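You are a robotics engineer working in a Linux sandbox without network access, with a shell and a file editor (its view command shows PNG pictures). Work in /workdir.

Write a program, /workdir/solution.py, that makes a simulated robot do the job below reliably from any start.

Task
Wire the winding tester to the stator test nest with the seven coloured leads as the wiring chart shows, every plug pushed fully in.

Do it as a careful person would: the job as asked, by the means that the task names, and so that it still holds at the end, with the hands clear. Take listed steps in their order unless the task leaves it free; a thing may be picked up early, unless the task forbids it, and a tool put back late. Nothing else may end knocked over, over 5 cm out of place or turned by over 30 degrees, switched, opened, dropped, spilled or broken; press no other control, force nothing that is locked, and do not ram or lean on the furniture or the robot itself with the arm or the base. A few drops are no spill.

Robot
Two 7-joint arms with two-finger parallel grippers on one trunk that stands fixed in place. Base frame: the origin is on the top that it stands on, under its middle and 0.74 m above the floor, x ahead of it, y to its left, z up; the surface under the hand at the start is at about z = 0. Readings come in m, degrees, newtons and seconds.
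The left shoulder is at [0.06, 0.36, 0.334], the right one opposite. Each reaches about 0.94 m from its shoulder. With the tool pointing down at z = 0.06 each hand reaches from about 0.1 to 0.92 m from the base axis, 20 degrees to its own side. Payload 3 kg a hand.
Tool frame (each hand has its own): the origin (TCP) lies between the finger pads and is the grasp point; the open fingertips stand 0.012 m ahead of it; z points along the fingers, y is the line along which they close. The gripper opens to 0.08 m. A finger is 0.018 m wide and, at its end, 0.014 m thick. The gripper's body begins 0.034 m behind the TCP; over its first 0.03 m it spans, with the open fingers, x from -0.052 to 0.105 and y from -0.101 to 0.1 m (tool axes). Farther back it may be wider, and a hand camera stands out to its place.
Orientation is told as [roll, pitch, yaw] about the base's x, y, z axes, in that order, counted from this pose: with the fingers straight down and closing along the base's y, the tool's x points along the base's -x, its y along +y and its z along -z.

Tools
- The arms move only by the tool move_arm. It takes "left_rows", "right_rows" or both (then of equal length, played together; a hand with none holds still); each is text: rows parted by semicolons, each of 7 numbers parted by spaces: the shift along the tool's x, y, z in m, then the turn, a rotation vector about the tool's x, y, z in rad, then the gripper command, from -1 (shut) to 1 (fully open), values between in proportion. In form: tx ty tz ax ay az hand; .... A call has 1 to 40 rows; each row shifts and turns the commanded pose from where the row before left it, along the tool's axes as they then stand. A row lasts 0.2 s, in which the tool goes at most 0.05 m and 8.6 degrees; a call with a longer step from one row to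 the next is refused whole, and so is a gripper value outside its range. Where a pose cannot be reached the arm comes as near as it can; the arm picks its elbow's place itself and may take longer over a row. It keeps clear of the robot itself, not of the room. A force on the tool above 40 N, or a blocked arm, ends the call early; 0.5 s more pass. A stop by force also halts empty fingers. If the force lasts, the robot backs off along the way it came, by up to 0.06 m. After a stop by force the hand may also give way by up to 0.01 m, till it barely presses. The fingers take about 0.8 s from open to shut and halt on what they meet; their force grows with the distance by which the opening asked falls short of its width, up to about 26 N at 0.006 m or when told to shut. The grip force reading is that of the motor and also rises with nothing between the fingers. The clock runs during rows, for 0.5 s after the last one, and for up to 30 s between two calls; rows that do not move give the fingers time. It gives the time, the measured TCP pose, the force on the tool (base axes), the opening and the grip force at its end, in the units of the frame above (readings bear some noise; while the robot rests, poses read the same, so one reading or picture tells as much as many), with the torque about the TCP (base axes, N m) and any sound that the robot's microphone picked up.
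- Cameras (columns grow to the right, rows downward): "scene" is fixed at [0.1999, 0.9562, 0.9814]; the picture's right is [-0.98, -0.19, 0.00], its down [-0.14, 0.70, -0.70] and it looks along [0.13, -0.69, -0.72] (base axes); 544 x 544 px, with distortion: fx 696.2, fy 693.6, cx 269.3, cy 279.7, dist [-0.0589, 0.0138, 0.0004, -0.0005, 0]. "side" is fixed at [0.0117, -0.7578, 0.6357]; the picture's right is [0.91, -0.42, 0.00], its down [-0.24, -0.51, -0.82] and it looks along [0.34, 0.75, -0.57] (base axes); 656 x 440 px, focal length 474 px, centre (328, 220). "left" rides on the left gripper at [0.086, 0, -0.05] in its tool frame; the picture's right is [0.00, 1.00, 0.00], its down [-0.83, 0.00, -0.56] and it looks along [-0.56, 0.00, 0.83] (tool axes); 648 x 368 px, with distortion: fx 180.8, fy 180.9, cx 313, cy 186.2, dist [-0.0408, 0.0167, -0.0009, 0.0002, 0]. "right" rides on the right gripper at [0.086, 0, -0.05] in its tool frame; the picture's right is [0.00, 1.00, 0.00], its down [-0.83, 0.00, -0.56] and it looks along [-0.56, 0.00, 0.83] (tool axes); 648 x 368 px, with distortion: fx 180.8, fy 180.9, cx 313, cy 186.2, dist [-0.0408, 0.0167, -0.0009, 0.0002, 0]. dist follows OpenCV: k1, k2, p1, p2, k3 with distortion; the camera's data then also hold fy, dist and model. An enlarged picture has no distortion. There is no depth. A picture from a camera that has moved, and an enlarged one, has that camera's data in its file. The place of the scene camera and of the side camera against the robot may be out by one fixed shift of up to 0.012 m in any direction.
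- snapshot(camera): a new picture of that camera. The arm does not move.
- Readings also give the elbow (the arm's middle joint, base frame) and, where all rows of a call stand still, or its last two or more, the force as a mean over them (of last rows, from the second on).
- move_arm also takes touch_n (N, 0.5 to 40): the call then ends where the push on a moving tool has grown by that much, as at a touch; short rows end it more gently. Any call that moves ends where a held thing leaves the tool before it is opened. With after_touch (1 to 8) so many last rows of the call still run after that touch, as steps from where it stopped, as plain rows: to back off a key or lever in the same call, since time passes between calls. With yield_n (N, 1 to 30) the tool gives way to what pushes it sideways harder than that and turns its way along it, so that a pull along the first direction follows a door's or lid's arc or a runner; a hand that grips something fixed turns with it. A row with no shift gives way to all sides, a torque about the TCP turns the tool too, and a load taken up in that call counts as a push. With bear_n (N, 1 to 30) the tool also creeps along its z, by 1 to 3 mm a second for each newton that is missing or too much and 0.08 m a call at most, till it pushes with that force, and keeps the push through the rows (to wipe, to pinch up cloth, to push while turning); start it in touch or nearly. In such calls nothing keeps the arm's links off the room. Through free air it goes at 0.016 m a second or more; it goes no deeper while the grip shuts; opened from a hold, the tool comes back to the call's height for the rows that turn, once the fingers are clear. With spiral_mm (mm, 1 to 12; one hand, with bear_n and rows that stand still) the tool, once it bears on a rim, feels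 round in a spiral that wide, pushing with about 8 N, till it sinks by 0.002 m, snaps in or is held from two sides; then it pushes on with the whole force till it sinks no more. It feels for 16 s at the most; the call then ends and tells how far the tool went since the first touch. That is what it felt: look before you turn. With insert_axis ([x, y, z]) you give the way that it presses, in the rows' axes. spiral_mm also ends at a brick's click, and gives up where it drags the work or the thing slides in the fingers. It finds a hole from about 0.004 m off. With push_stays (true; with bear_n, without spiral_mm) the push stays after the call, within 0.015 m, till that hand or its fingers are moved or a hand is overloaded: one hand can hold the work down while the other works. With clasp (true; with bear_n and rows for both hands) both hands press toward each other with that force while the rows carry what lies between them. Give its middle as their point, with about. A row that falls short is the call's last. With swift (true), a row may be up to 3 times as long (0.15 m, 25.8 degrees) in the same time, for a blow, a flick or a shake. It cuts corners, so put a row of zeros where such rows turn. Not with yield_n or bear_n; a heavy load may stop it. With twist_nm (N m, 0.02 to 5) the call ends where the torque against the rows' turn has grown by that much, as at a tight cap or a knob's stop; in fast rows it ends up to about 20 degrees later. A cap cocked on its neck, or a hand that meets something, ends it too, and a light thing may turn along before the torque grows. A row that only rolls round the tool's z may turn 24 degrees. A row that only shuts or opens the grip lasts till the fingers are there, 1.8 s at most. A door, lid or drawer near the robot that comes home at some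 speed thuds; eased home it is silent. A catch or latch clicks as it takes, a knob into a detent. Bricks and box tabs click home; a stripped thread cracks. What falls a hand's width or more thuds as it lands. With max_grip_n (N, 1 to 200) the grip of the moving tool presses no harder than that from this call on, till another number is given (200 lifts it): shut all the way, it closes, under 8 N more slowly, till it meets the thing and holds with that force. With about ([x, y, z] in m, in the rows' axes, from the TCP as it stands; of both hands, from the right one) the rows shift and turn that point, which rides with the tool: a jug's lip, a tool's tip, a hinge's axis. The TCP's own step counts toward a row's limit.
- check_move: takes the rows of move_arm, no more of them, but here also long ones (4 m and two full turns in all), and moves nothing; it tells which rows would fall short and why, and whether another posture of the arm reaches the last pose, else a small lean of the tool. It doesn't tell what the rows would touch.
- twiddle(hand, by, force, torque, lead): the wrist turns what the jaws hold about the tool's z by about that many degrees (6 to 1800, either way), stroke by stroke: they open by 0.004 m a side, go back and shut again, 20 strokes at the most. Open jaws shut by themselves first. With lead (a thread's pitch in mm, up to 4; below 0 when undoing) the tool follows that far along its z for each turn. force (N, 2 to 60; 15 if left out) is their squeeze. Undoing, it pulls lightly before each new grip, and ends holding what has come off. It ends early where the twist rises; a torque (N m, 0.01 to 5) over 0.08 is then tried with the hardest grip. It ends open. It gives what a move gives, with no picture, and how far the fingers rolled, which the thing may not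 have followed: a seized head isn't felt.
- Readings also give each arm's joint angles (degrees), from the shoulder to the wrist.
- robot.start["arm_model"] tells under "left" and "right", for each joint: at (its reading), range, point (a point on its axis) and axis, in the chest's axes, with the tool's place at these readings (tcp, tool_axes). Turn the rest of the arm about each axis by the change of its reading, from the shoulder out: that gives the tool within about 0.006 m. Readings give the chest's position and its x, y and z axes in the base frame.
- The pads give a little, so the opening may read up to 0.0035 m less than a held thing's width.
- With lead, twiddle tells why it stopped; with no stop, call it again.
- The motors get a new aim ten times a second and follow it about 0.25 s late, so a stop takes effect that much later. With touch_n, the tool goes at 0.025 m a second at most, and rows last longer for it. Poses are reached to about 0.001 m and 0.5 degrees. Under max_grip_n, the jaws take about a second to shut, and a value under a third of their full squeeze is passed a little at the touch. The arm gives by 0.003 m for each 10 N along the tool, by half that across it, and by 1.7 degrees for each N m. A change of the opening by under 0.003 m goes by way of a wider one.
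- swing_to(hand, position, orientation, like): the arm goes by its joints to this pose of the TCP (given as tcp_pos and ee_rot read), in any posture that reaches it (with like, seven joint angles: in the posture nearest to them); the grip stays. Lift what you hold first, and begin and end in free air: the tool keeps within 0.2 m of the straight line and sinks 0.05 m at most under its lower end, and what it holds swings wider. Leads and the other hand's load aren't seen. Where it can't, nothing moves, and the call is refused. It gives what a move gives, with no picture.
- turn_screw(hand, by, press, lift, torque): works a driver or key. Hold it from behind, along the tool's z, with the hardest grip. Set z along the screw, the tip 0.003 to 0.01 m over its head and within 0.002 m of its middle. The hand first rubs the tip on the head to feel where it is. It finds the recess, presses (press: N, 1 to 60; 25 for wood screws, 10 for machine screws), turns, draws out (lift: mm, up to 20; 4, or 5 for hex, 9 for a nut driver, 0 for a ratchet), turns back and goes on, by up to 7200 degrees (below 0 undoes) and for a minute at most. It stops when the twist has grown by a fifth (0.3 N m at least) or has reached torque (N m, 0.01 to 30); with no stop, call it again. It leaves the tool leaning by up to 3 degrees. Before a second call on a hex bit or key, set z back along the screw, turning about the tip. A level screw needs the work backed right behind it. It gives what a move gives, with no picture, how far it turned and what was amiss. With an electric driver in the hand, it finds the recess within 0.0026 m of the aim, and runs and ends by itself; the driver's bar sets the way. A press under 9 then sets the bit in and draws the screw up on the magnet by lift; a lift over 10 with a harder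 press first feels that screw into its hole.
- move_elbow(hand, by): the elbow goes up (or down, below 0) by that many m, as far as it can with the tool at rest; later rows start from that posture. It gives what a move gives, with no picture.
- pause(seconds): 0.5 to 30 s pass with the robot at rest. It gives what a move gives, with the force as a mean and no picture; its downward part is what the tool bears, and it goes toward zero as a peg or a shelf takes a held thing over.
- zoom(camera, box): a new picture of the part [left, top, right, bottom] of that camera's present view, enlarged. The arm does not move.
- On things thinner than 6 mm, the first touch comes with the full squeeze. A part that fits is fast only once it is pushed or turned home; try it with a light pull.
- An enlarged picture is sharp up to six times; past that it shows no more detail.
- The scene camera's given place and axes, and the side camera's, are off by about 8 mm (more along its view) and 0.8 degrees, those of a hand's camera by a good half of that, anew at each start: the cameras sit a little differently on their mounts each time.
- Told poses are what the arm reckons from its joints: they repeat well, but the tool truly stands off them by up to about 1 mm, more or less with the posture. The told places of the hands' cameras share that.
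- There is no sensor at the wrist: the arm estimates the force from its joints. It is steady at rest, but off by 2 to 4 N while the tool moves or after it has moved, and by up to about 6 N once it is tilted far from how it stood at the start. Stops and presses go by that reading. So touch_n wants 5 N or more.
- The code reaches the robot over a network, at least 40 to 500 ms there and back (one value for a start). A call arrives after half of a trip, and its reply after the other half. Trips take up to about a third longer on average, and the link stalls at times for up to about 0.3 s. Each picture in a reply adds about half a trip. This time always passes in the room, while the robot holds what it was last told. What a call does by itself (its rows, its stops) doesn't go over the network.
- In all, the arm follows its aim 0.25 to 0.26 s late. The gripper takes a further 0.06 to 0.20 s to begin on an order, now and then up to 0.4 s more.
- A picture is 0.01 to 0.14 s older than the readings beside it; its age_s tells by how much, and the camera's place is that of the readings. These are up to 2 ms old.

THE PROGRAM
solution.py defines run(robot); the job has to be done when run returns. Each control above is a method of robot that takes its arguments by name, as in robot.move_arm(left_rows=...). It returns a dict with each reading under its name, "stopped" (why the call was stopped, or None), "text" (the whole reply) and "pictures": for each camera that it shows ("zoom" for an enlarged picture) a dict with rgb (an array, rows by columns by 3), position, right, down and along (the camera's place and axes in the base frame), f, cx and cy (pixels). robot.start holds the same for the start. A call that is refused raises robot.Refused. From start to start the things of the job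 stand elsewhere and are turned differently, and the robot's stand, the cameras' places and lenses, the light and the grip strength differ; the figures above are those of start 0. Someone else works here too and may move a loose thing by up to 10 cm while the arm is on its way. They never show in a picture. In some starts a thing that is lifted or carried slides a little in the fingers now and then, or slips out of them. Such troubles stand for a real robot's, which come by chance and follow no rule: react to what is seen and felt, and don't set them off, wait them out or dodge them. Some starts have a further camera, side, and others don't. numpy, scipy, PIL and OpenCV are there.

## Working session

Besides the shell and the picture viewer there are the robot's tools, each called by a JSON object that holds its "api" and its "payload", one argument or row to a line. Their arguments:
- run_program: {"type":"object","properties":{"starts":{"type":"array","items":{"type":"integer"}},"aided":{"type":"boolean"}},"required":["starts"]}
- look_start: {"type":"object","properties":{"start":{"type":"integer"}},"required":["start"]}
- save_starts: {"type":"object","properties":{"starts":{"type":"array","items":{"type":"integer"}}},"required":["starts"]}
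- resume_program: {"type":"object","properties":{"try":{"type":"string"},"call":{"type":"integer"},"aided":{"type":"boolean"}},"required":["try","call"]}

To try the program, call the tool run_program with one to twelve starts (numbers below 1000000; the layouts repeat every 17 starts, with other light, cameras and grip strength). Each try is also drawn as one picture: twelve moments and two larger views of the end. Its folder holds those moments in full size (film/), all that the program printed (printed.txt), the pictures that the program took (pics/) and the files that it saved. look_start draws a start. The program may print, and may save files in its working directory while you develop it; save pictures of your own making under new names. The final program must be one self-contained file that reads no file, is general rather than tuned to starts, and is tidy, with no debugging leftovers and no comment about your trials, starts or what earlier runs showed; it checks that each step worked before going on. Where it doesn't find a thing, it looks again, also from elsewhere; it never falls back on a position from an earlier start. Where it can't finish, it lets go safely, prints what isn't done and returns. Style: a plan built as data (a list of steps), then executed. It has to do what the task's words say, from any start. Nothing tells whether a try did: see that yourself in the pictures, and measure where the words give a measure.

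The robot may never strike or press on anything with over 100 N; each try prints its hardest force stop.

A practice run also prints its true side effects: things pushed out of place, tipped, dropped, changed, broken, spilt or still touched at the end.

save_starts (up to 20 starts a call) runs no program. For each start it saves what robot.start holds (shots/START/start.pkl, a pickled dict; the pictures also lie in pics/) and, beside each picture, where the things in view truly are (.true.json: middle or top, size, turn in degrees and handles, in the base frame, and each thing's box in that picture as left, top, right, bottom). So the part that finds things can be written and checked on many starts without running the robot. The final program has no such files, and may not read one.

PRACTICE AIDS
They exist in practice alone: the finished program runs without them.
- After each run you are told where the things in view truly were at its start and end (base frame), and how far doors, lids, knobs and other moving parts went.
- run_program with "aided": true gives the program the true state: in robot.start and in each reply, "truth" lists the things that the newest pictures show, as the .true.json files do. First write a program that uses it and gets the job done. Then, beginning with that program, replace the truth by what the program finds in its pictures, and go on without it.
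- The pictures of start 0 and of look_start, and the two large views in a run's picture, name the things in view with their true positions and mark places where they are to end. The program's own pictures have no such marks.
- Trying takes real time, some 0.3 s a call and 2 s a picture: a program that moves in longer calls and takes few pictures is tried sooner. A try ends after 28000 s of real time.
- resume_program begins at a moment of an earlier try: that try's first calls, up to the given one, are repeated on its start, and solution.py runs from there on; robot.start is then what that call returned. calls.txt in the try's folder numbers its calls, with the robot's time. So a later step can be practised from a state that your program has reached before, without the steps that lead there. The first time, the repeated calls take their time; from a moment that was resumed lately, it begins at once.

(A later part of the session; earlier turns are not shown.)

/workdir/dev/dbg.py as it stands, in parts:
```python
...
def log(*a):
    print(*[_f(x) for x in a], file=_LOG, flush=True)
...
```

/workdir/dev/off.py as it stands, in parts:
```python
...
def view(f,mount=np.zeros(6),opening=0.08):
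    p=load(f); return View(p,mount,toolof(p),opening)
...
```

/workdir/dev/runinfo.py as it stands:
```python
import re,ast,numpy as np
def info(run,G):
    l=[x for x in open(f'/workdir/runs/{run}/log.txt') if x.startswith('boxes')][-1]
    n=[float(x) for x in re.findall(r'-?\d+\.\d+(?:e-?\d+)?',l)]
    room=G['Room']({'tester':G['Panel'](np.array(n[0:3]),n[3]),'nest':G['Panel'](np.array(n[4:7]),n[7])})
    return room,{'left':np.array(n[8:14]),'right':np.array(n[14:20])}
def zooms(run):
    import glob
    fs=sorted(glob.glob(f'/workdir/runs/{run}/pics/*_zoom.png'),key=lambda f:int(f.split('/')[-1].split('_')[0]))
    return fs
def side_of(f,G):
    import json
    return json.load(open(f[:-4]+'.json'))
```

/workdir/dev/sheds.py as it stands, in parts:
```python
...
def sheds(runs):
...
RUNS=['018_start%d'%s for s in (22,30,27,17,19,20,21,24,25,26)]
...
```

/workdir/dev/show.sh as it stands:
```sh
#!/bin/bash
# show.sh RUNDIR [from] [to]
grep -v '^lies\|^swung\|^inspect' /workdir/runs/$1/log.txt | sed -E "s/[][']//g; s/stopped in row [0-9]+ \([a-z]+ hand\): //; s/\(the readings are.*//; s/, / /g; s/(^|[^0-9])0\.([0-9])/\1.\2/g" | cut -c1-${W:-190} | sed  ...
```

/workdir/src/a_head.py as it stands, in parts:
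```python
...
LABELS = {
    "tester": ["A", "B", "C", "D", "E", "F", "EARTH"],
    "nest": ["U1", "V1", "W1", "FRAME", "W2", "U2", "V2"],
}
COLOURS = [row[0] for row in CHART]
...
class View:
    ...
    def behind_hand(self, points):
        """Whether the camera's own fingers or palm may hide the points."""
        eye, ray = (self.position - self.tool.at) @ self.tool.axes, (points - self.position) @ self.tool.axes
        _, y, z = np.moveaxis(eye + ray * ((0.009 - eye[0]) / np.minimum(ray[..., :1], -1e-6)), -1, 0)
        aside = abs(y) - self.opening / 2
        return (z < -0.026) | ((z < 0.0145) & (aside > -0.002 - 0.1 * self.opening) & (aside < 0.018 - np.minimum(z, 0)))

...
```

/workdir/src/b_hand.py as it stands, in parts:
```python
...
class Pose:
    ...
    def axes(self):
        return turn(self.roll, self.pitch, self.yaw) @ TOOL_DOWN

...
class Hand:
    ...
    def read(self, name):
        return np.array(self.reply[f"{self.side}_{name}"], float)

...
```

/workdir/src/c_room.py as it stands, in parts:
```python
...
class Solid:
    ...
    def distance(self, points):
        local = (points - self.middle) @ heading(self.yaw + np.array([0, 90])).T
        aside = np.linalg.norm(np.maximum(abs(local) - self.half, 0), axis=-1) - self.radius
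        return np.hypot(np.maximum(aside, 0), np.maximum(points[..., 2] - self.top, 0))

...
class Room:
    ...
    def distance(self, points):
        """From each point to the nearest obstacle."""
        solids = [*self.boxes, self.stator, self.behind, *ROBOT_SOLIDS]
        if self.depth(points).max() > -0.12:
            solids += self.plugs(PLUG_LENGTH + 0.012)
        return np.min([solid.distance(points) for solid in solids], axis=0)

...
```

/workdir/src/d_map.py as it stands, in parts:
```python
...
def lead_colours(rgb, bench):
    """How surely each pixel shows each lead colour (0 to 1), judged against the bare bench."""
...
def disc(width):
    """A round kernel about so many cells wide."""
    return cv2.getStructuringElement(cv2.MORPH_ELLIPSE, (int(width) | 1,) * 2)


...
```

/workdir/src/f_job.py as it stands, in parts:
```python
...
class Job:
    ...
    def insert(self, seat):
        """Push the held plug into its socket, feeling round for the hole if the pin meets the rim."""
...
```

View /workdir/pics/m.png

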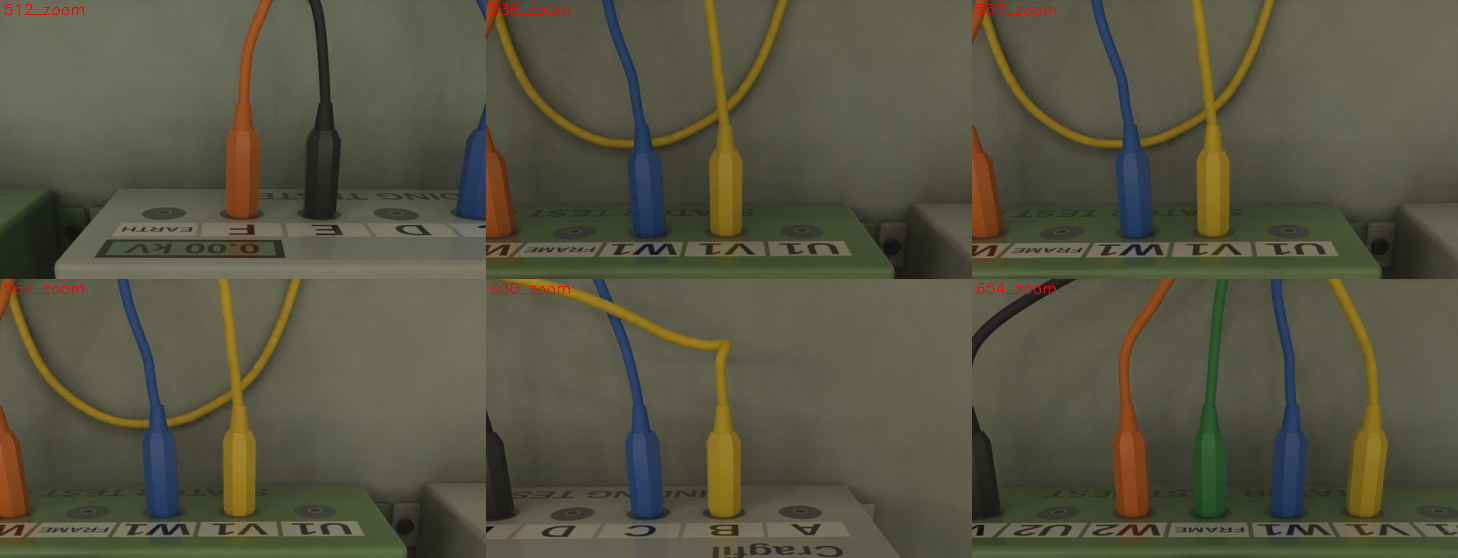

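```bash
cd /workdir; W=165 dev/show.sh 018_start22 1 3000 | grep -v '^hover\|^release\|^held\|^grip\|^route\|^cable\|^push\|^gaps\|^shed\|^press\|^spiral\|^rows' | sed -E 's/Pose\(([^)]*) p[-.0-9]+ r[-.0-9]+\)/(\1)/g; s/Plug//g; s/^(lay [^(]*).*/\1/; s/.jpg//' | cut -c1-120 | awk 'NR<=26 || NR>78'
```

```text
boxes {tester: Panel(.4471 -.0595 .045 y-.11) nest: Panel(.4404 -.3403 .045 y-5.46)} {left: .0043 .0087 .0049 -.0013 -.0
order green orange yellow blue black white red map_001
== spread green 63.0 (.3448 -.5911 y-96.7 s.99) (.4111 -.0304 y88.1 s.99) 1 map_002
shift right (.3465 -.5772 .0152 y83.3) .014 180 0 True
lay .118 .2976 -.6533 .0 -86.6 
== spread orange 107.4 (.3529 .1727 y82.1 s1.00) (.4054 -.3877 y-74.3 s.99) 1 map_004
shift right (.351 .1588 .0132 y82.1) .014 0 0 True
lay .056 .3542 .265 .0 72.5 
== spread green 151.5 (.2978 -.6592 y-84.4 s.99) 0 map_006
shift right (.2964 -.6452 .0132 y95.6) .014 180 0 True
lay .156 .2856 -.6527 .0 -94.4 
== spread yellow 201.4 (.4312 -.3687 y-70.4 s.97) (.2846 .1812 y102.3 s.89) 1 map_008
shift left (.3962 -.2729 .0152 y-12.4) .102 0 52 False
lay .099 .247 -.2103 .0 -102.3 
== spread blue 240.2 (.3793 -.4694 y-75.3 s.99) (.2779 .0801 y105.8 s.77) 1 map_011
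shift right (.3636 -.4094 .0132 y-23.3) .062 0 52 False
lay .104 .3254 -.5746 .0 -93.3 
== spread black 278.4 (.2063 .1231 y102.0 s.99) (.311 -.4357 y-77.8 s.98) 1 map_014
shift right (.2092 .1094 .0132 y102.0) .014 0 0 True
lay .163 .1845 .2332 .0 102.0 
== spread yellow 323.1 (.2743 .1675 y134.6 s.99) (.3285 -.3596 y-90.3 s.98) 1 map_016
shift left (.3286 -.3376 .0152 y-62.3) .022 0 28 False
lay .064 .236 -.1898 .0 -142.5 
== spread orange 356.1 (.2843 -.3208 y-96.7 s1.00) (.3473 .2452 y90.7 s.99) 1 map_018
shift right (.3475 .2232 .0132 y90.7) .022 0 0 True
lay .031 .3413 .2456 .0 70.8 
== yellow 1374.6 (.2759 .2095 y104.9 s.95) 66 map_062
shift right (.2997 .0943 .0132 y98.9) .118 0 0 False
lay .051 .2169 .0706 .0 109.3 
== yellow 1417.9 (.2387 .1136 y156.0 s.98) 66 map_065
== blue 1473.8 (.3241 -.5958 y-96.1 s.99) 66 (.3037 -.0374 y88.4 s.98) 66 map_067
short (.4211 -.0284 .1421 y-.1) (.4192 -.0274 .1768 y-.2) 57.9 26.5 -8.6 111.5 163.7 -32.7 -116.3
TROUBLE the right arm stopped: out of reach
== blue 1521.4 (.3254 -.4827 y-64.9 s.99) 66 map_069
shift right (.3161 -.4628 .0152 y143.1) .022 180 28 False
lay .138 .3319 -.1944 .0 -17.0 
== blue 1570.0 (.3726 -.1638 y36.8 s.85) 66 map_071
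shift left (.3235 -.2015 .0132 y197.8) .062 180 -28 False
lay .039 .3209 -.1739 .0 -382.2 
== blue 1615.2 (.3838 -.1797 y-7.1 s.63) 66 map_074
== blue 1705.3 (.4295 -.2966 y-31.7 s.98) 66 map_076
shift left (.2926 -.2794 .0132 y199.3) .15 180 0 False
lay .098 .3254 .1663 .0 -280.6 
== blue 1768.0 (.3877 .0658 y34.1 s.99) 66 map_079
shift left (.3048 -.15 .0132 y-7.9) .286 0 0 False
lay .222 .3877 .0612 .0 -18.0 
== blue 1817.1 (.4272 .0197 y-30.2 s.99) 66 map_082
shift left (.366 .0534 .0132 y-12.2) .07 0 0 False
lay .045 .3264 .1863 .0 57.7 
== blue 1856.3 (.3421 .1873 y43.6 s.99) 66 map_085
TROUBLE the left arm stopped: stopped (left hand): the force on the tool passed its limit at 40 N 
TROUBLE the left arm stopped: stopped (left hand): the arm was blocked; the commanded pose is now the measured one
== black 1960.5 (.2747 .2796 y96.6 s1.00) 66 (.1386 -.246 y-100.4 s.99) 66 map_087
shift left (.1527 -.1692 .0132 y-100.4) .078 0 0 False
lay .108 .3086 .067 .0 -10.1 
== black 2008.8 (.3167 .3173 y47.3 s.98) 66 (.3114 .061 y22.5 s.98) 66 map_090
short (.3717 -.4313 .088 y-5.6) (.386 -.4316 .088 y-5.5) -117.4 1.3 95.1 173.9 -27.7 -3.6 10.9
TROUBLE the right arm stopped: out of reach
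== black 2047.5 (.2664 .022 y70.3 s.88) 66 (.431 -.426 y-25.4 s.88) 66 map_092
shift right (.2644 .0163 .0132 y70.3) .006 0 0 False
lay .074 .2865 .1081 .0 100.6 
== black 2085.1 (.2874 .1124 y70.9 s.99) 66 (.3586 -.3763 y-30.7 s.98) 66 map_094
== black 2131.6 (.3914 -.4236 y-22.3 s.99) 64 map_096
shift left (.2813 -.3439 .0132 y-32.3) .142 0 28 False
lay .167 .3763 .2239 .0 57.8 
== black 2193.6 (.421 .1801 y7.7 s.84) 66 map_099
== white 2266.4 (.2798 -.0146 y68.7 s1.00) 66 (.1814 -.5649 y-92.9 s.99) 66 map_101
shift left (.2185 -.16 .0132 y190.7) .158 180 -52 False
lay .063 .2457 .01 .0 -279.1 
== white 2317.4 (.2169 .0611 y97.8 s1.00) 66 (.1469 -.4833 y-113.4 s.99) 66 map_104
== white 2380.6 (.1455 -.4787 y-104.8 s.98) 66 map_106
TROUBLE neither hand can get at the white lead
== white 2395.1 (.1459 -.479 y-104.4 s.98) 66 map_107
TROUBLE neither hand can get at the white lead
== white 2408.6 (.1458 -.4793 y-104.5 s.99) 66 map_108
TROUBLE neither hand can get at the white lead
== white 2421.3 (.1455 -.4784 y-104.5 s.99) 66 map_109
TROUBLE neither hand can get at the white lead
== white 2434.6 (.1464 -.4776 y-105.0 s.99) 54 map_110
TROUBLE neither hand can get at the white lead
== red 2448.7 (.2391 -.3343 y-74.4 s.99) 66 (.1072 .2227 y103.3 s.99) 66 map_111
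== red 2495.5 (.2384 -.3354 y-79.0 s1.00) 66 map_113
shift left (.2032 -.2065 .0152 y-76.0) .134 0 0 False
lay .037 .1631 -.2063 .0 -115.8 
== red 2540.7 (.1846 -.2316 y-62.3 s.97) 66 map_116
shift left (.1521 -.1696 .0132 y-65.3) .07 0 0 False
lay .019 .1622 -.2262 .0 -95.2 
== red 2580.4 (.1565 -.2392 y-90.1 s.97) 66 map_119
TROUBLE the yellow plug does not go fully into socket V1
```

```bash
cd /workdir; python3 - <<'E'
import cv2,numpy as np
ims=[cv2.resize(cv2.imread('/workdir/runs/018_start22/map_%03d.jpg'%n),None,fx=0.62,fy=0.62,interpolation=cv2.INTER_AREA) for n in (1,18,76,79,104,106)]
for im,n in zip(ims,(1,18,76,79,104,106)): cv2.putText(im,str(n),(3,14),0,0.5,(0,0,255),1)
cv2.imwrite('/workdir/pics/m.png',np.vstack([np.hstack(ims[i:i+2]) for i in (0,2,4)]))
E
```

```text
(no output)
```

View /workdir/pics/m.png

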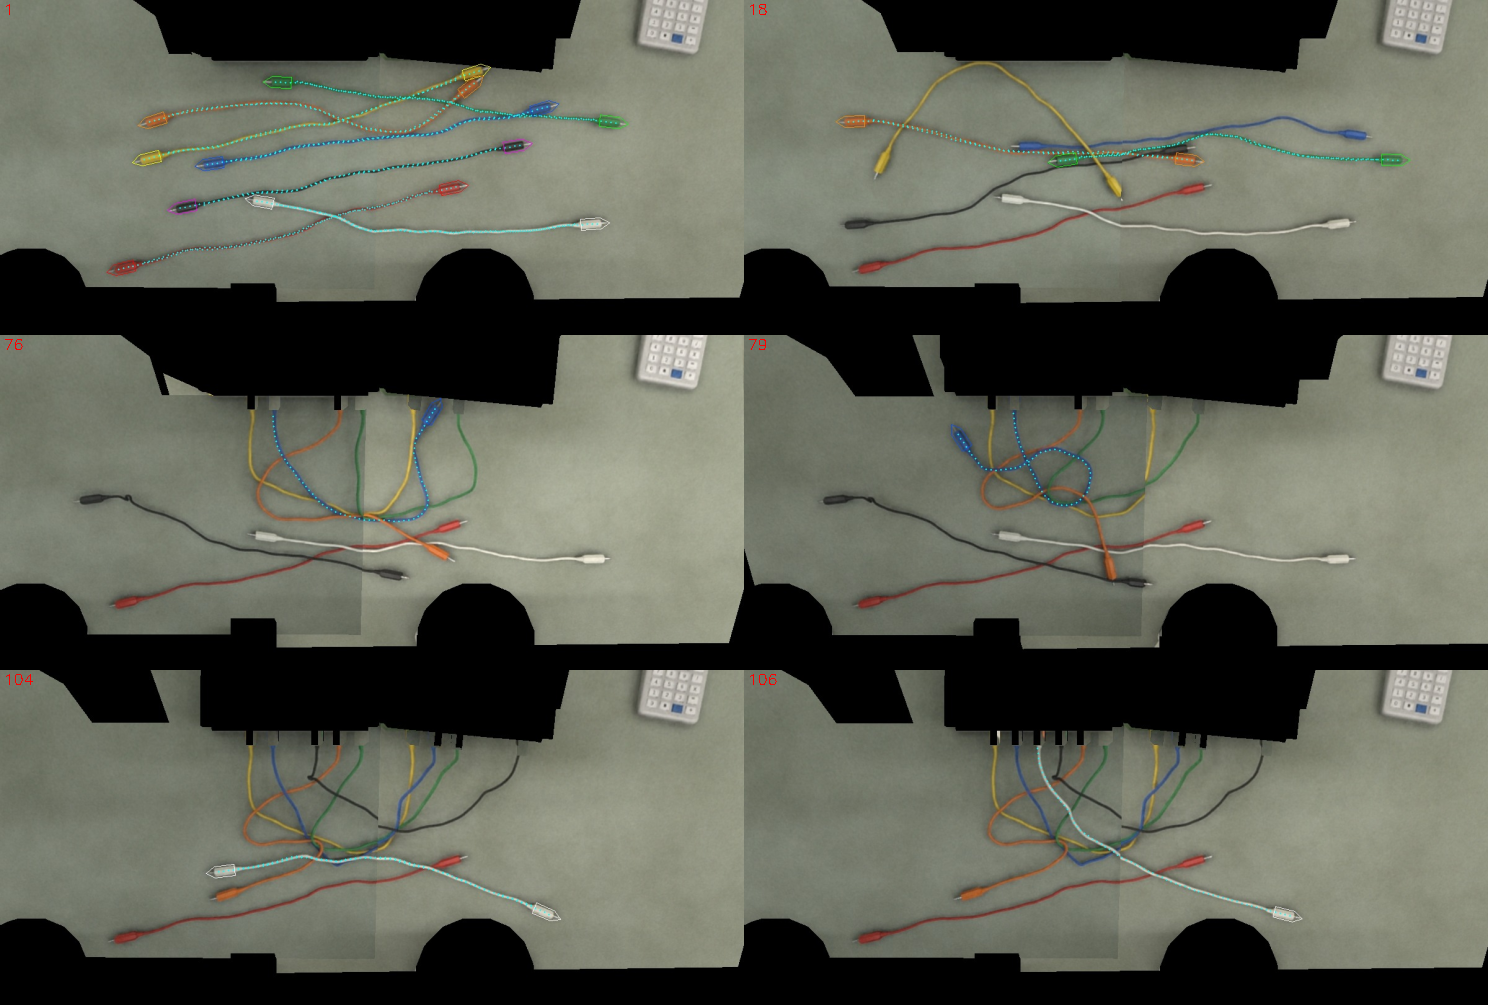

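```bash
cd /workdir; cat > dev/shifts.py <<'E'
import re,sys,glob,numpy as np
wrap=lambda a:(a+180)%360-180
def shifts(pat):
    out=[]
    for d in sorted(glob.glob('/workdir/runs/'+pat)):
        L=open(d+'/log.txt').read().split('\n'); head=None
        for i,l in enumerate(L):
            if l.startswith('=='): head=l
            if not l.startswith('shift'): continue
            col=head.split()[2 if 'spread' in head else 1]
            t=l.split(')')[-1].split(); r=dict(run=d.split('start')[-1],col=col,spread='spread' in head,len=float(t[0]),flip=float(t[1]),skew=float(t[2]),whole=t[3]=='True',line=i,n=head.count('Plug'))
            r['before']=[tuple(map(float,p)) for p in re.findall(r'Plug\(\[(-?[\d.]+), (-?[\d.]+)\] y(-?[\d.]+)',head)]
            lay=None; res='?'
            for j in range(i+1,len(L)):
                m=L[j]
                if m.startswith('lay'): lay=[float(x) for x in re.findall(r'-?\d+\.\d+',m)[:5]]
                if m.startswith('TROUBLE'): res='trouble'; break
                if m.startswith('==') and col in m:
                    ps=[tuple(map(float,p)) for p in re.findall(r'Plug\(\[(-?[\d.]+), (-?[\d.]+)\] y(-?[\d.]+)',m)]
                    if lay and ps:
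                        p=min(ps,key=lambda p:np.hypot(p[0]-lay[1],p[1]-lay[2])); a=np.radians(lay[4]); dx,dy=p[0]-lay[1],p[1]-lay[2]
                        r.update(cost=lay[0],aim=lay[1:3],yaw=wrap(lay[4]),ahead=dx*np.cos(a)+dy*np.sin(a),side=-dx*np.sin(a)+dy*np.cos(a),dyaw=wrap(p[2]-lay[4]),got=p)
                    for m2 in L[j+1:]:
                        if m2.startswith(('shift','hover','TROUBLE','==')): res=m2.split()[0]; break
                    break
            r['res']=res; out.append(r)
    return out
if __name__=='__main__':
    S=[s for s in shifts(sys.argv[1])]
    for lo,hi in ((0,.03),(.05,.075),(.075,.105),(.105,.16),(.16,.26),(.26,.5)):
      for n in (1,2):
        T=[s for s in S if lo<=s['len']<hi and not s['whole'] and not s['spread'] and s['n']==n]; U=[s for s in T if 'ahead' in s]
        if not U: continue
        q=lambda k,f=lambda x:x: np.round(np.percentile([f(s[k]) for s in U],[15,50,85]),3)
        print(lo,hi,'ends',n,'n',len(T),'ok',sum(s['res']=='hover' for s in T),'trouble',sum(s['res']=='trouble' for s in T),'ahead',q('ahead'),'side',q('side',abs),'dyaw',q('dyaw',abs))
    print('spread',[(sum(s['spread'] and s['whole']==w for s in S)) for w in (True,False)])
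    if len(sys.argv)>2:
        for s in S:
            if s['run'] in sys.argv[2:] and 'ahead' in s: print(s['run'],s['line'],s['col'],'S'*s['spread']+'W'*s['whole'],s['len'],s['skew'],[(round(a,2),round(b,2),round(c)) for a,b,c in s['before']],'c',s['cost'],np.round(s['aim'],2),round(s['yaw']),'->',(round(s['got'][0],2),round(s['got'][1],2),round(s['got'][2])),s['res'])
E
python3 dev/shifts.py '018_*' 26 19
```

```text
0 0.03 ends 1 n 31 ok 19 trouble 3 ahead [-0.005  0.004  0.019] side [0.002 0.006 0.013] dyaw [ 2.435 15.9   53.585]
0 0.03 ends 2 n 10 ok 8 trouble 2 ahead [0.004 0.006 0.011] side [0.002 0.003 0.007] dyaw [ 1.645  8.6   28.995]
0.05 0.075 ends 1 n 24 ok 14 trouble 2 ahead [-0.001  0.014  0.069] side [0.006 0.025 0.047] dyaw [11.945 20.55  64.9  ]
0.05 0.075 ends 2 n 5 ok 5 trouble 0 ahead [-0.001  0.019  0.023] side [0.001 0.008 0.017] dyaw [ 2.04  7.5  17.28]
0.075 0.105 ends 1 n 18 ok 10 trouble 2 ahead [-0.008  0.014  0.074] side [0.007 0.024 0.052] dyaw [ 7.675 23.8   64.95 ]
0.075 0.105 ends 2 n 1 ok 1 trouble 0 ahead [0.004 0.004 0.004] side [0.005 0.005 0.005] dyaw [32.6 32.6 32.6]
0.105 0.16 ends 1 n 16 ok 7 trouble 2 ahead [-0.027  0.014  0.039] side [0.017 0.03  0.054] dyaw [ 5.697 46.    61.35 ]
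0.105 0.16 ends 2 n 2 ok 2 trouble 0 ahead [0.037 0.04  0.044] side [0.01  0.021 0.032] dyaw [19.99 27.2  34.41]
0.16 0.26 ends 1 n 7 ok 1 trouble 2 ahead [-0.051  0.008  0.031] side [0.029 0.082 0.194] dyaw [11.373 50.154 84.42 ]
0.26 0.5 ends 1 n 5 ok 0 trouble 2 ahead [-0.006  0.005  0.037] side [0.017 0.027 0.037] dyaw [10.125 12.2   15.04 ]
spread [33, 27]
19 12 orange SW 0.022 0.0 [(0.41, 0.28, 90), (0.41, -0.3, -89)] c 0.042 [ 0.17 -0.26] -117 -> (0.22, -0.23, -108) hover
19 19 blue SW 0.062 -28.0 [(0.38, 0.15, 88), (0.37, -0.42, -89)] c 0.042 [ 0.17 -0.26] -117 -> (0.22, 0.3, 95) shift
19 66 blue  0.014 28.0 [(0.22, 0.3, 95)] c 0.031 [0.28 0.3 ] 92 -> (0.28, 0.3, 93) hover
19 122 blue  0.15 52.0 [(0.26, -0.22, -79)] c 0.116 [ 0.19 -0.16] -77 -> (0.16, -0.18, -83) hover
19 160 yellow  0.014 0.0 [(0.33, 0.2, 107)] c 0.026 [0.35 0.28] 87 -> (0.35, 0.27, 87) hover
19 180 black  0.014 0.0 [(0.33, 0.17, 88)] c 0.038 [0.2  0.16] 108 -> (0.2, 0.17, 121) hover
19 199 black  0.118 -52.0 [] c 0.04 [ 0.17 -0.26] -120 -> (0.09, -0.24, 161) shift
19 208 black  0.134 -28.0 [(0.09, -0.24, 161)] c 0.05 [ 0.17 -0.24] -119 -> (0.14, -0.19, 134) shift
19 217 black  0.014 -28.0 [(0.14, -0.19, 134)] c 0.05 [ 0.17 -0.14] 176 -> (0.15, -0.13, 113) shift
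19 225 black  0.014 0.0 [(0.15, -0.13, 113)] c 0.043 [ 0.17 -0.12] 173 -> (0.18, -0.11, 104) shift
19 247 black  0.086 0.0 [(0.21, -0.1, 71)] c 0.063 [0.19 0.14] 109 -> (0.19, 0.13, 103) hover
19 279 black  0.062 28.0 [(0.43, -0.33, 2)] c 0.076 [ 0.36 -0.12] 0 -> (0.35, -0.04, 84) shift
19 291 black  0.014 -28.0 [(0.35, -0.04, 84)] c 0.061 [ 0.34 -0.1 ] -4 -> (0.34, -0.1, -27) hover
19 324 green  0.062 -52.0 [(0.26, -0.43, -89)] c 0.049 [ 0.17 -0.22] -130 -> (0.2, -0.15, 141) hover
19 361 red  0.014 -28.0 [(0.25, -0.32, -86)] c 0.019 [ 0.17 -0.24] -114 -> (0.17, -0.25, -111) hover
19 382 white  0.014 -28.0 [(0.2, 0.24, 48), (0.23, -0.27, -81)] c 0.019 [ 0.18 -0.2 ] -79 -> (0.18, -0.21, -75) hover
26 11 orange SW 0.014 0.0 [(0.42, -0.45, -90), (0.42, 0.13, 91)] c 0.558 [ 0.34 -0.56] -86 -> (0.3, -0.01, 112) shift
26 25 yellow SW 0.014 0.0 [(0.36, -0.43, -86), (0.33, 0.14, 92)] c 0.14 [0.23 0.04] 97 -> (0.28, 0.0, 101) shift
26 32 orange SW 0.086 0.0 [(0.3, -0.01, 112)] c 0.075 [0.3  0.28] 77 -> (0.22, 0.06, 122) hover
26 77 orange  0.422 0.0 [(0.29, -0.48, -86)] c 0.177 [ 0.31 -0.39] -104 -> (0.27, -0.37, -95) shift
26 99 orange  0.318 0.0 [(0.27, -0.37, -95)] c 0.193 [ 0.28 -0.36] -115 -> (0.26, -0.36, -99) shift
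26 108 orange  0.062 -28.0 [(0.26, -0.36, -99)] c 0.067 [ 0.17 -0.18] -151 -> (0.14, -0.21, -161) hover
26 152 blue  0.102 -65.0 [(0.24, -0.32, -92)] c 0.054 [ 0.17 -0.22] -109 -> (0.15, -0.3, -97) shift
26 161 blue  0.062 0.0 [(0.15, -0.3, -97)] c 0.032 [ 0.17 -0.24] -113 -> (0.17, -0.32, -96) shift
26 170 blue  0.07 0.0 [(0.17, -0.32, -96)] c 0.049 [ 0.17 -0.18] -120 -> (0.15, -0.28, -81) shift
26 179 blue  0.062 0.0 [(0.15, -0.28, -81)] c 0.035 [ 0.17 -0.22] -113 -> (0.17, -0.31, -96) shift
26 188 blue  0.062 0.0 [(0.17, -0.31, -96)] c 0.044 [ 0.17 -0.18] -122 -> (0.17, -0.27, -69) shift
26 207 blue  0.07 0.0 [(0.19, -0.25, -48)] c 0.052 [ 0.17 -0.18] -117 -> (0.19, -0.26, -54) shift
26 216 blue  0.078 0.0 [(0.19, -0.26, -54)] c 0.053 [ 0.17 -0.18] -118 -> (0.18, -0.27, -66) shift
26 225 blue  0.078 0.0 [(0.18, -0.27, -66)] c 0.065 [ 0.17 -0.16] -118 -> (0.2, -0.26, -52) shift
26 234 blue  0.086 0.0 [(0.2, -0.26, -52)] c 0.061 [ 0.17 -0.18] -123 -> (0.21, -0.22, -26) shift
26 243 blue  0.014 28.0 [(0.21, -0.22, -26)] c 0.064 [ 0.18 -0.16] -78 -> (0.19, -0.16, -28) hover
26 276 yellow  0.006 28.0 [(0.18, -0.03, 139)] c 0.032 [ 0.17 -0.06] 127 -> (0.15, -0.05, 155) hover
26 309 black  0.086 -28.0 [(0.26, 0.14, 87)] c 0.074 [ 0.18 -0.02] 114 -> (0.13, 0.02, 118) shift
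26 319 black  0.022 28.0 [(0.13, 0.02, 118)] c 0.058 [ 0.17 -0.04] 136 -> (0.14, 0.03, 117) shift
26 327 black  0.022 28.0 [(0.14, 0.03, 117)] c 0.065 [ 0.17 -0.16] -175 -> (0.11, -0.13, 179) hover
26 350 green  0.014 28.0 [(0.29, -0.49, -96), (0.18, 0.05, 101)] c 0.046 [ 0.38 -0.5 ] -68 -> (0.39, -0.51, -67) hover
26 371 green  0.126 0.0 [(0.19, 0.04, 88)] c 0.031 [ 0.17 -0.06] 114 -> (0.14, -0.03, 53) shift
26 380 green  0.07 28.0 [(0.14, -0.03, 53)] c 0.049 [ 0.17 -0.08] 117 -> (0.17, -0.07, 42) shift
26 389 green  0.014 -28.0 [(0.17, -0.07, 42)] c 0.052 [0.26 0.08] 64 -> (0.26, 0.08, 48) hover
26 422 white  0.15 0.0 [(0.22, -0.41, -92)] c 0.061 [ 0.17 -0.21] -128 -> (0.18, -0.25, -89) hover
26 460 red  0.062 0.0 [(0.11, 0.27, 136)] c 0.016 [0.18 0.22] 116 -> (0.14, 0.2, 170) hover
```

```bash
cd /workdir; for r in "19 52 92" "21 104 128" "25 52 60"; do set -- $r; echo "--- $r"; W=150 dev/show.sh 018_start$1 $2 $3 | grep -v '^hover\|^release\|^held\|^cable\|^grip\|^gaps\|^push\|^shed\|^press' | sed -E 's/Pose//g; s/ r-?[.0-9]+\)/)/g; s/Plug//g; s/the force on the tool changed.*/TUG/'; done
```

```text
--- 19 52 92
== blue 457.5 (.3643 -.2785 y-50.1 s.72) 66 map_018.jpg
shift left (.287 -.1796 .0132 y-16.1 p.0) .126 0 28 False
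lay .07 .18 -.1999 .0 -106.4 (.1913 -.1615 .141 y-106.4 p.0) (.2084 -.1032 .08 y-106.4 p.0)
short (.2742 -.1787 .0825 y-32.4 p-.1) (.1913 -.1615 .141 y-106.4 p.0) 51.5 29.2 16.3 120.4 -14.9 32.2 46.1
TROUBLE the left arm stopped: TUG
== blue 497.5 None 61 map_021.jpg
shift left (.2816 -.1878 .0132 y-11.0 p.0) .11 0 28 False
lay .078 .1909 -.2452 .0 -101.1 (.1986 -.2059 .1059 y-101.1 p.0) (.2079 -.1588 .075 y-101.1 p.0)
short (.2673 -.1949 .0782 y-31.7 p-.2) (.1986 -.2059 .1059 y-101.1 p.0) 53.8 31.2 15.4 117.6 -14.6 32.7 47.6
TROUBLE the left arm stopped: TUG
== blue 536.6 (.3797 -.2543 y-17.4 s.98) 66 map_024.jpg
shift left (.3587 -.2477 .0152 y-17.4 p-16.0) .022 0 0 False
lay .068 .18 -.1999 .0 -107.1 (.1851 -.1831 .088 y-107.1 p-16.0) (.1851 -.1831 .026 y-107.1 p-16.0)
short (.2299 -.198 .0836 y-87.0 p-16.0) (.1851 -.1831 .088 y-107.1 p-16.0) 35.6 32.8 31.7 126.7 -46.3 13.7 18.1
TROUBLE the left arm stopped: TUG
== blue 579.6 (.2566 -.2186 y-79.0 s.99) 66 map_026.jpg
shift left (.2069 -.0791 .0132 y183.0 p.0) .15 180 52 False
lay .116 .192 -.1599 .0 -437.4 (.1832 -.1209 .165 y-257.4 p.0) (.168 -.0526 .08 y-257.4 p.0)
== blue 630.0 (.1586 -.1823 y-83.3 s.98) 66 map_029.jpg
route left (.1548 -.158 .088 y-83.9 p-16.0) (.318 -.2079 .088 y-.0 p-16.0)
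--- 21 104 128
== black 704.4 (.3623 .2134 y98.1 s.81) 66 map_033.jpg
shift right (.3152 .0199 .0132 y90.1 p.0) .206 0 28 False
lay .099 .2046 -.0698 .0 140.0 (.2352 -.0955 .1943 y140.0 p.0) (.3005 -.1503 .08 y140.0 p.0)
short (.3028 .0038 .0927 y98.4 p-.5) (.2352 -.0955 .1943 y140.0 p.0) 13.9 13.6 38.2 148.6 -22.3 21.7 -26.3
TROUBLE the right arm stopped: TUG
== black 743.7 (.4003 .1864 y76.8 s.59) 66 map_036.jpg
shift right (.3132 .0213 .0132 y95.8 p.0) .19 0 28 False
lay .084 .1733 -.041 .0 135.6 (.2019 -.069 .1696 y135.6 p.0) (.2709 -.1365 .08 y135.6 p.0)
short (.297 .0109 .0865 y101.7 p-.3) (.2019 -.069 .1696 y135.6 p.0) 10.2 16.6 42.0 147.4 -29.2 22.6 -23.4
TROUBLE the right arm stopped: TUG
== black 783.9 (.4028 .1699 y69.9 s.86) 66 map_039.jpg
shift right (.2885 -.0185 .0132 y133.9 p.0) .23 0 52 False
lay .105 .2229 -.1071 .0 144.0 (.2553 -.1306 .2136 y144.0 p.0) (.3292 -.1843 .08 y144.0 p.0)
--- 25 52 60
== yellow 401.4 (.2298 -.1048 y-108.9 s.99) 66 map_018.jpg
shift left (.2498 -.0462 .0132 y-108.9 p.0) .062 0 0 False
lay .044 .1681 -.0798 .0 -148.6 (.2023 -.059 .088 y-148.6 p.0) (.2105 -.054 .051 y-148.6 p.0)
short (.219 -.0529 .0824 y-137.7 p.5) (.2023 -.059 .088 y-148.6 p.0) 46.7 13.6 19.8 147.6 -14.6 20.3 -58.0
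TROUBLE the left arm stopped: TUG
```

```bash
cd /workdir; cat > /tmp/t.py <<'E'
import sys; sys.path.insert(0,'/workdir/dev')
from sheds import *
S=sheds(RUNS)
def score(view, room, colour, show=None):
    pixels = np.stack(np.meshgrid(*map(np.arange, view.rgb.shape[1::-1])), -1)
    rays = np.dstack([(pixels - view.centre) / view.f, np.ones(pixels.shape[:2])]) @ view.axes.T
    spots = view.position - rays * view.position[2] / np.minimum(rays[..., 2:], -0.01)
    plain = ~view.behind_hand(spots) & (spots[..., 0] > -0.05) & (abs(spots[..., 1]) < 0.75)
    near = np.min([room.distance(spots[::4,::4] + share * (view.position - spots[::4,::4])) for share in (0,0.2,0.4)],0)
    plain &= cv2.resize(near, plain.shape[::-1]) > 0.012
    if plain.sum()<100: return 0,None
    bench=np.median(view.rgb[plain], axis=0)
    share = lead_colours(view.rgb, bench)[colour] > 0.5
    if colour=='white':
        logs=np.log(cv2.blur(view.rgb,(3,3))+6)-np.log(bench+6)
        share |= (logs@[0.5,-1,0.5] > 0.035) & (np.ptp(logs,axis=-1)<0.2)
    share=(share&plain).astype(np.uint8)
    thick, broad = (cv2.morphologyEx(share, cv2.MORPH_OPEN, disc(view.f * size)) for size in (0.03, 0.16))
    t=thick & ~cv2.dilate(broad, disc(view.f * 0.1))
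    r=max([cv2.minEnclosingCircle(o)[1]/view.f for o in cv2.findContours(t, cv2.RETR_LIST, cv2.CHAIN_APPROX_NONE)[0]],default=0)
    im=view.rgb[:,:,::-1]*(0.5+0.7*plain[...,None]); im[share>0]=(0,255,255); im[t>0]=(0,0,255)
    return r,np.clip(im,0,255).astype(np.uint8)
res=[]
for i,(run,f,l,r,c,a,s) in enumerate(S):
    room,mounts=runinfo.info(run,globals()); room.filled=set(product(COLOURS,LABELS))
    v=view(f,mounts[l[1]],l[6]); sc,im=score(v,room,c); res.append((round(sc,3),i,c,im))
res.sort(key=lambda r:-r[0]); print([r[:3] for r in res[:16]])
ims=[cv2.resize(r[3],(378,217)) for r in res[:8]]
cv2.imwrite('/workdir/pics/m.png',np.vstack([np.hstack(ims[i:i+4]) for i in (0,4)]))
room,mounts=runinfo.info('011_start10',globals())
for run in ('016_start10','017_start10'): print([round(score(view(f),room,'blue')[0],3) for f in runinfo.zooms(run)])
E
python3 /tmp/t.py
```

```text
[(0.295, 33, 'black'), (0.236, 98, 'white'), (0.192, 31, 'black'), (0.19, 84, 'black'), (0.189, 86, 'black'), (0.186, 85, 'black'), (0.184, 83, 'black'), (0.173, 109, 'black'), (0.172, 111, 'black'), (0.172, 112, 'black'), (0.171, 110, 'black'), (0.162, 32, 'black'), (0.121, 103, 'black'), (0.119, 30, 'black'), (0.117, 36, 'yellow'), (0.115, 18, 'black')]
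[0.187, 0.166, 0.371, 0.056, 0.162, 0.061]
[0.249, 0.191, 0.047]
```

View /workdir/pics/m.png

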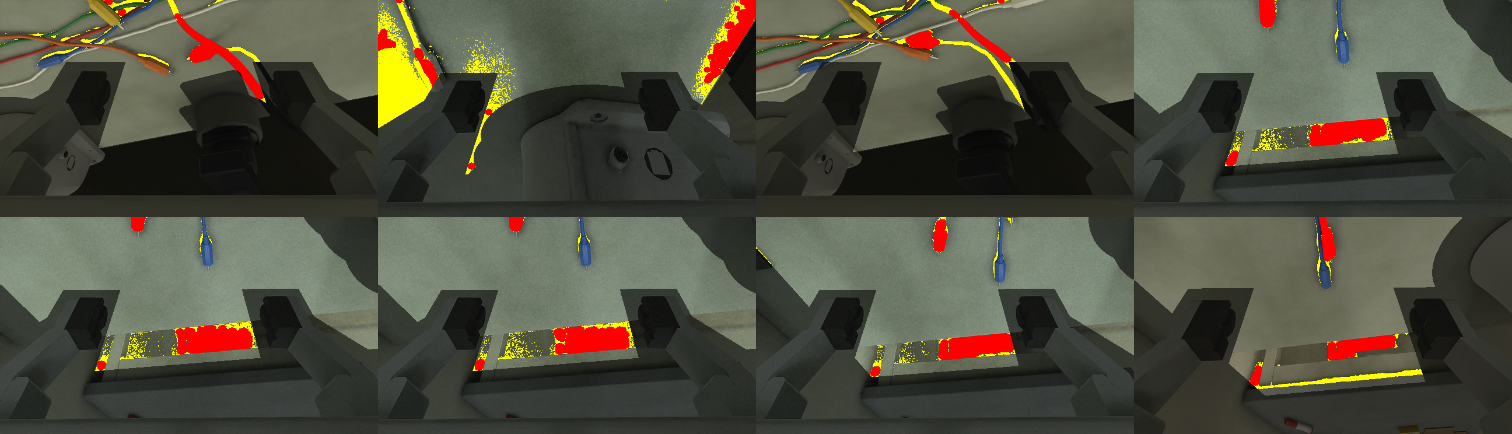

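```bash
cd /workdir; sed -i 's/(abs(spots\[..., 1\]) < 0.75)/(abs(room.aside(spots)) < 0.56)/; s/^ims=.*/res=[r for r in res if r[1]==51]+res; print(res[0][:3]); ims=[cv2.resize(r[3],(378,217)) for r in res[:8]]/' /tmp/t.py; python3 /tmp/t.py; python3 - <<'E'
import cv2,numpy as np
im=cv2.imread('/workdir/runs/018_start17/pics/808_zoom.png')[:,:,::-1]
for x in (20,80,250,310): print(x,[tuple(im[y,x]) for y in range(70,230,8)].__repr__().replace('np.uint8','').replace('(','').replace('), ',' ').replace(')',';')[:400])
E
```

```text
[(0.295, 33, 'black'), (0.236, 98, 'white'), (0.192, 31, 'black'), (0.162, 32, 'black'), (0.121, 103, 'black'), (0.119, 30, 'black'), (0.117, 36, 'yellow'), (0.115, 18, 'black'), (0.111, 110, 'black'), (0.11, 109, 'black'), (0.107, 75, 'black'), (0.106, 4, 'green'), (0.103, 104, 'black'), (0.101, 68, 'black'), (0.1, 69, 'black'), (0.097, 25, 'red')]
(0, 51, 'white')
[0.187, 0.166, 0.371, 0.056, 0.162, 0.061]
[0.249, 0.191, 0.047]
20 [110 118 103; 107 117 99; 117 126 112; 106 107 95; 128 132 114; 136 139 124; 122 128 115; 112 120 104; 111 122 108; 97 107 91; 95 102 92; 150 153 145; 148 154 142; 144 150 138; 144 152 138; 145 151 142; 148 151 140; 140 145 133; 144 151 140; 123 131 116;;]
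80 [113 121 106; 112 120 103; 119 130 113; 118 126 113; 117 126 112; 116 126 108; 119 126 112; 121 131 115; 102 107 90; 131 132 114; 126 131 112; 111 119 104; 106 112 99; 122 130 114; 122 127 112; 117 122 108; 120 128 113; 94 100 91; 97 101 92; 92 100 87;;]
250 [116 124 108; 113 123 104; 113 120 106; 114 124 107; 116 124 105; 118 125 111; 119 128 112; 121 127 112; 115 126 107; 111 120 104; 116 125 111; 111 118 105; 110 115 99; 107 115 99; 101 112 96; 98 104 89; 112 112 99; 123 130 115; 97 106 91; 94 103 89;;]
310 [113 123 106; 81 33 29; 117 126 110; 119 128 114; 118 127 112; 120 129 112; 122 135 118; 124 133 117; 120 130 113; 115 124 108; 115 122 109; 110 121 105; 113 120 105; 110 116 100; 105 113 100; 105 113 97; 97 105 91; 105 108 92; 136 144 129; 66 71 61;;]
```

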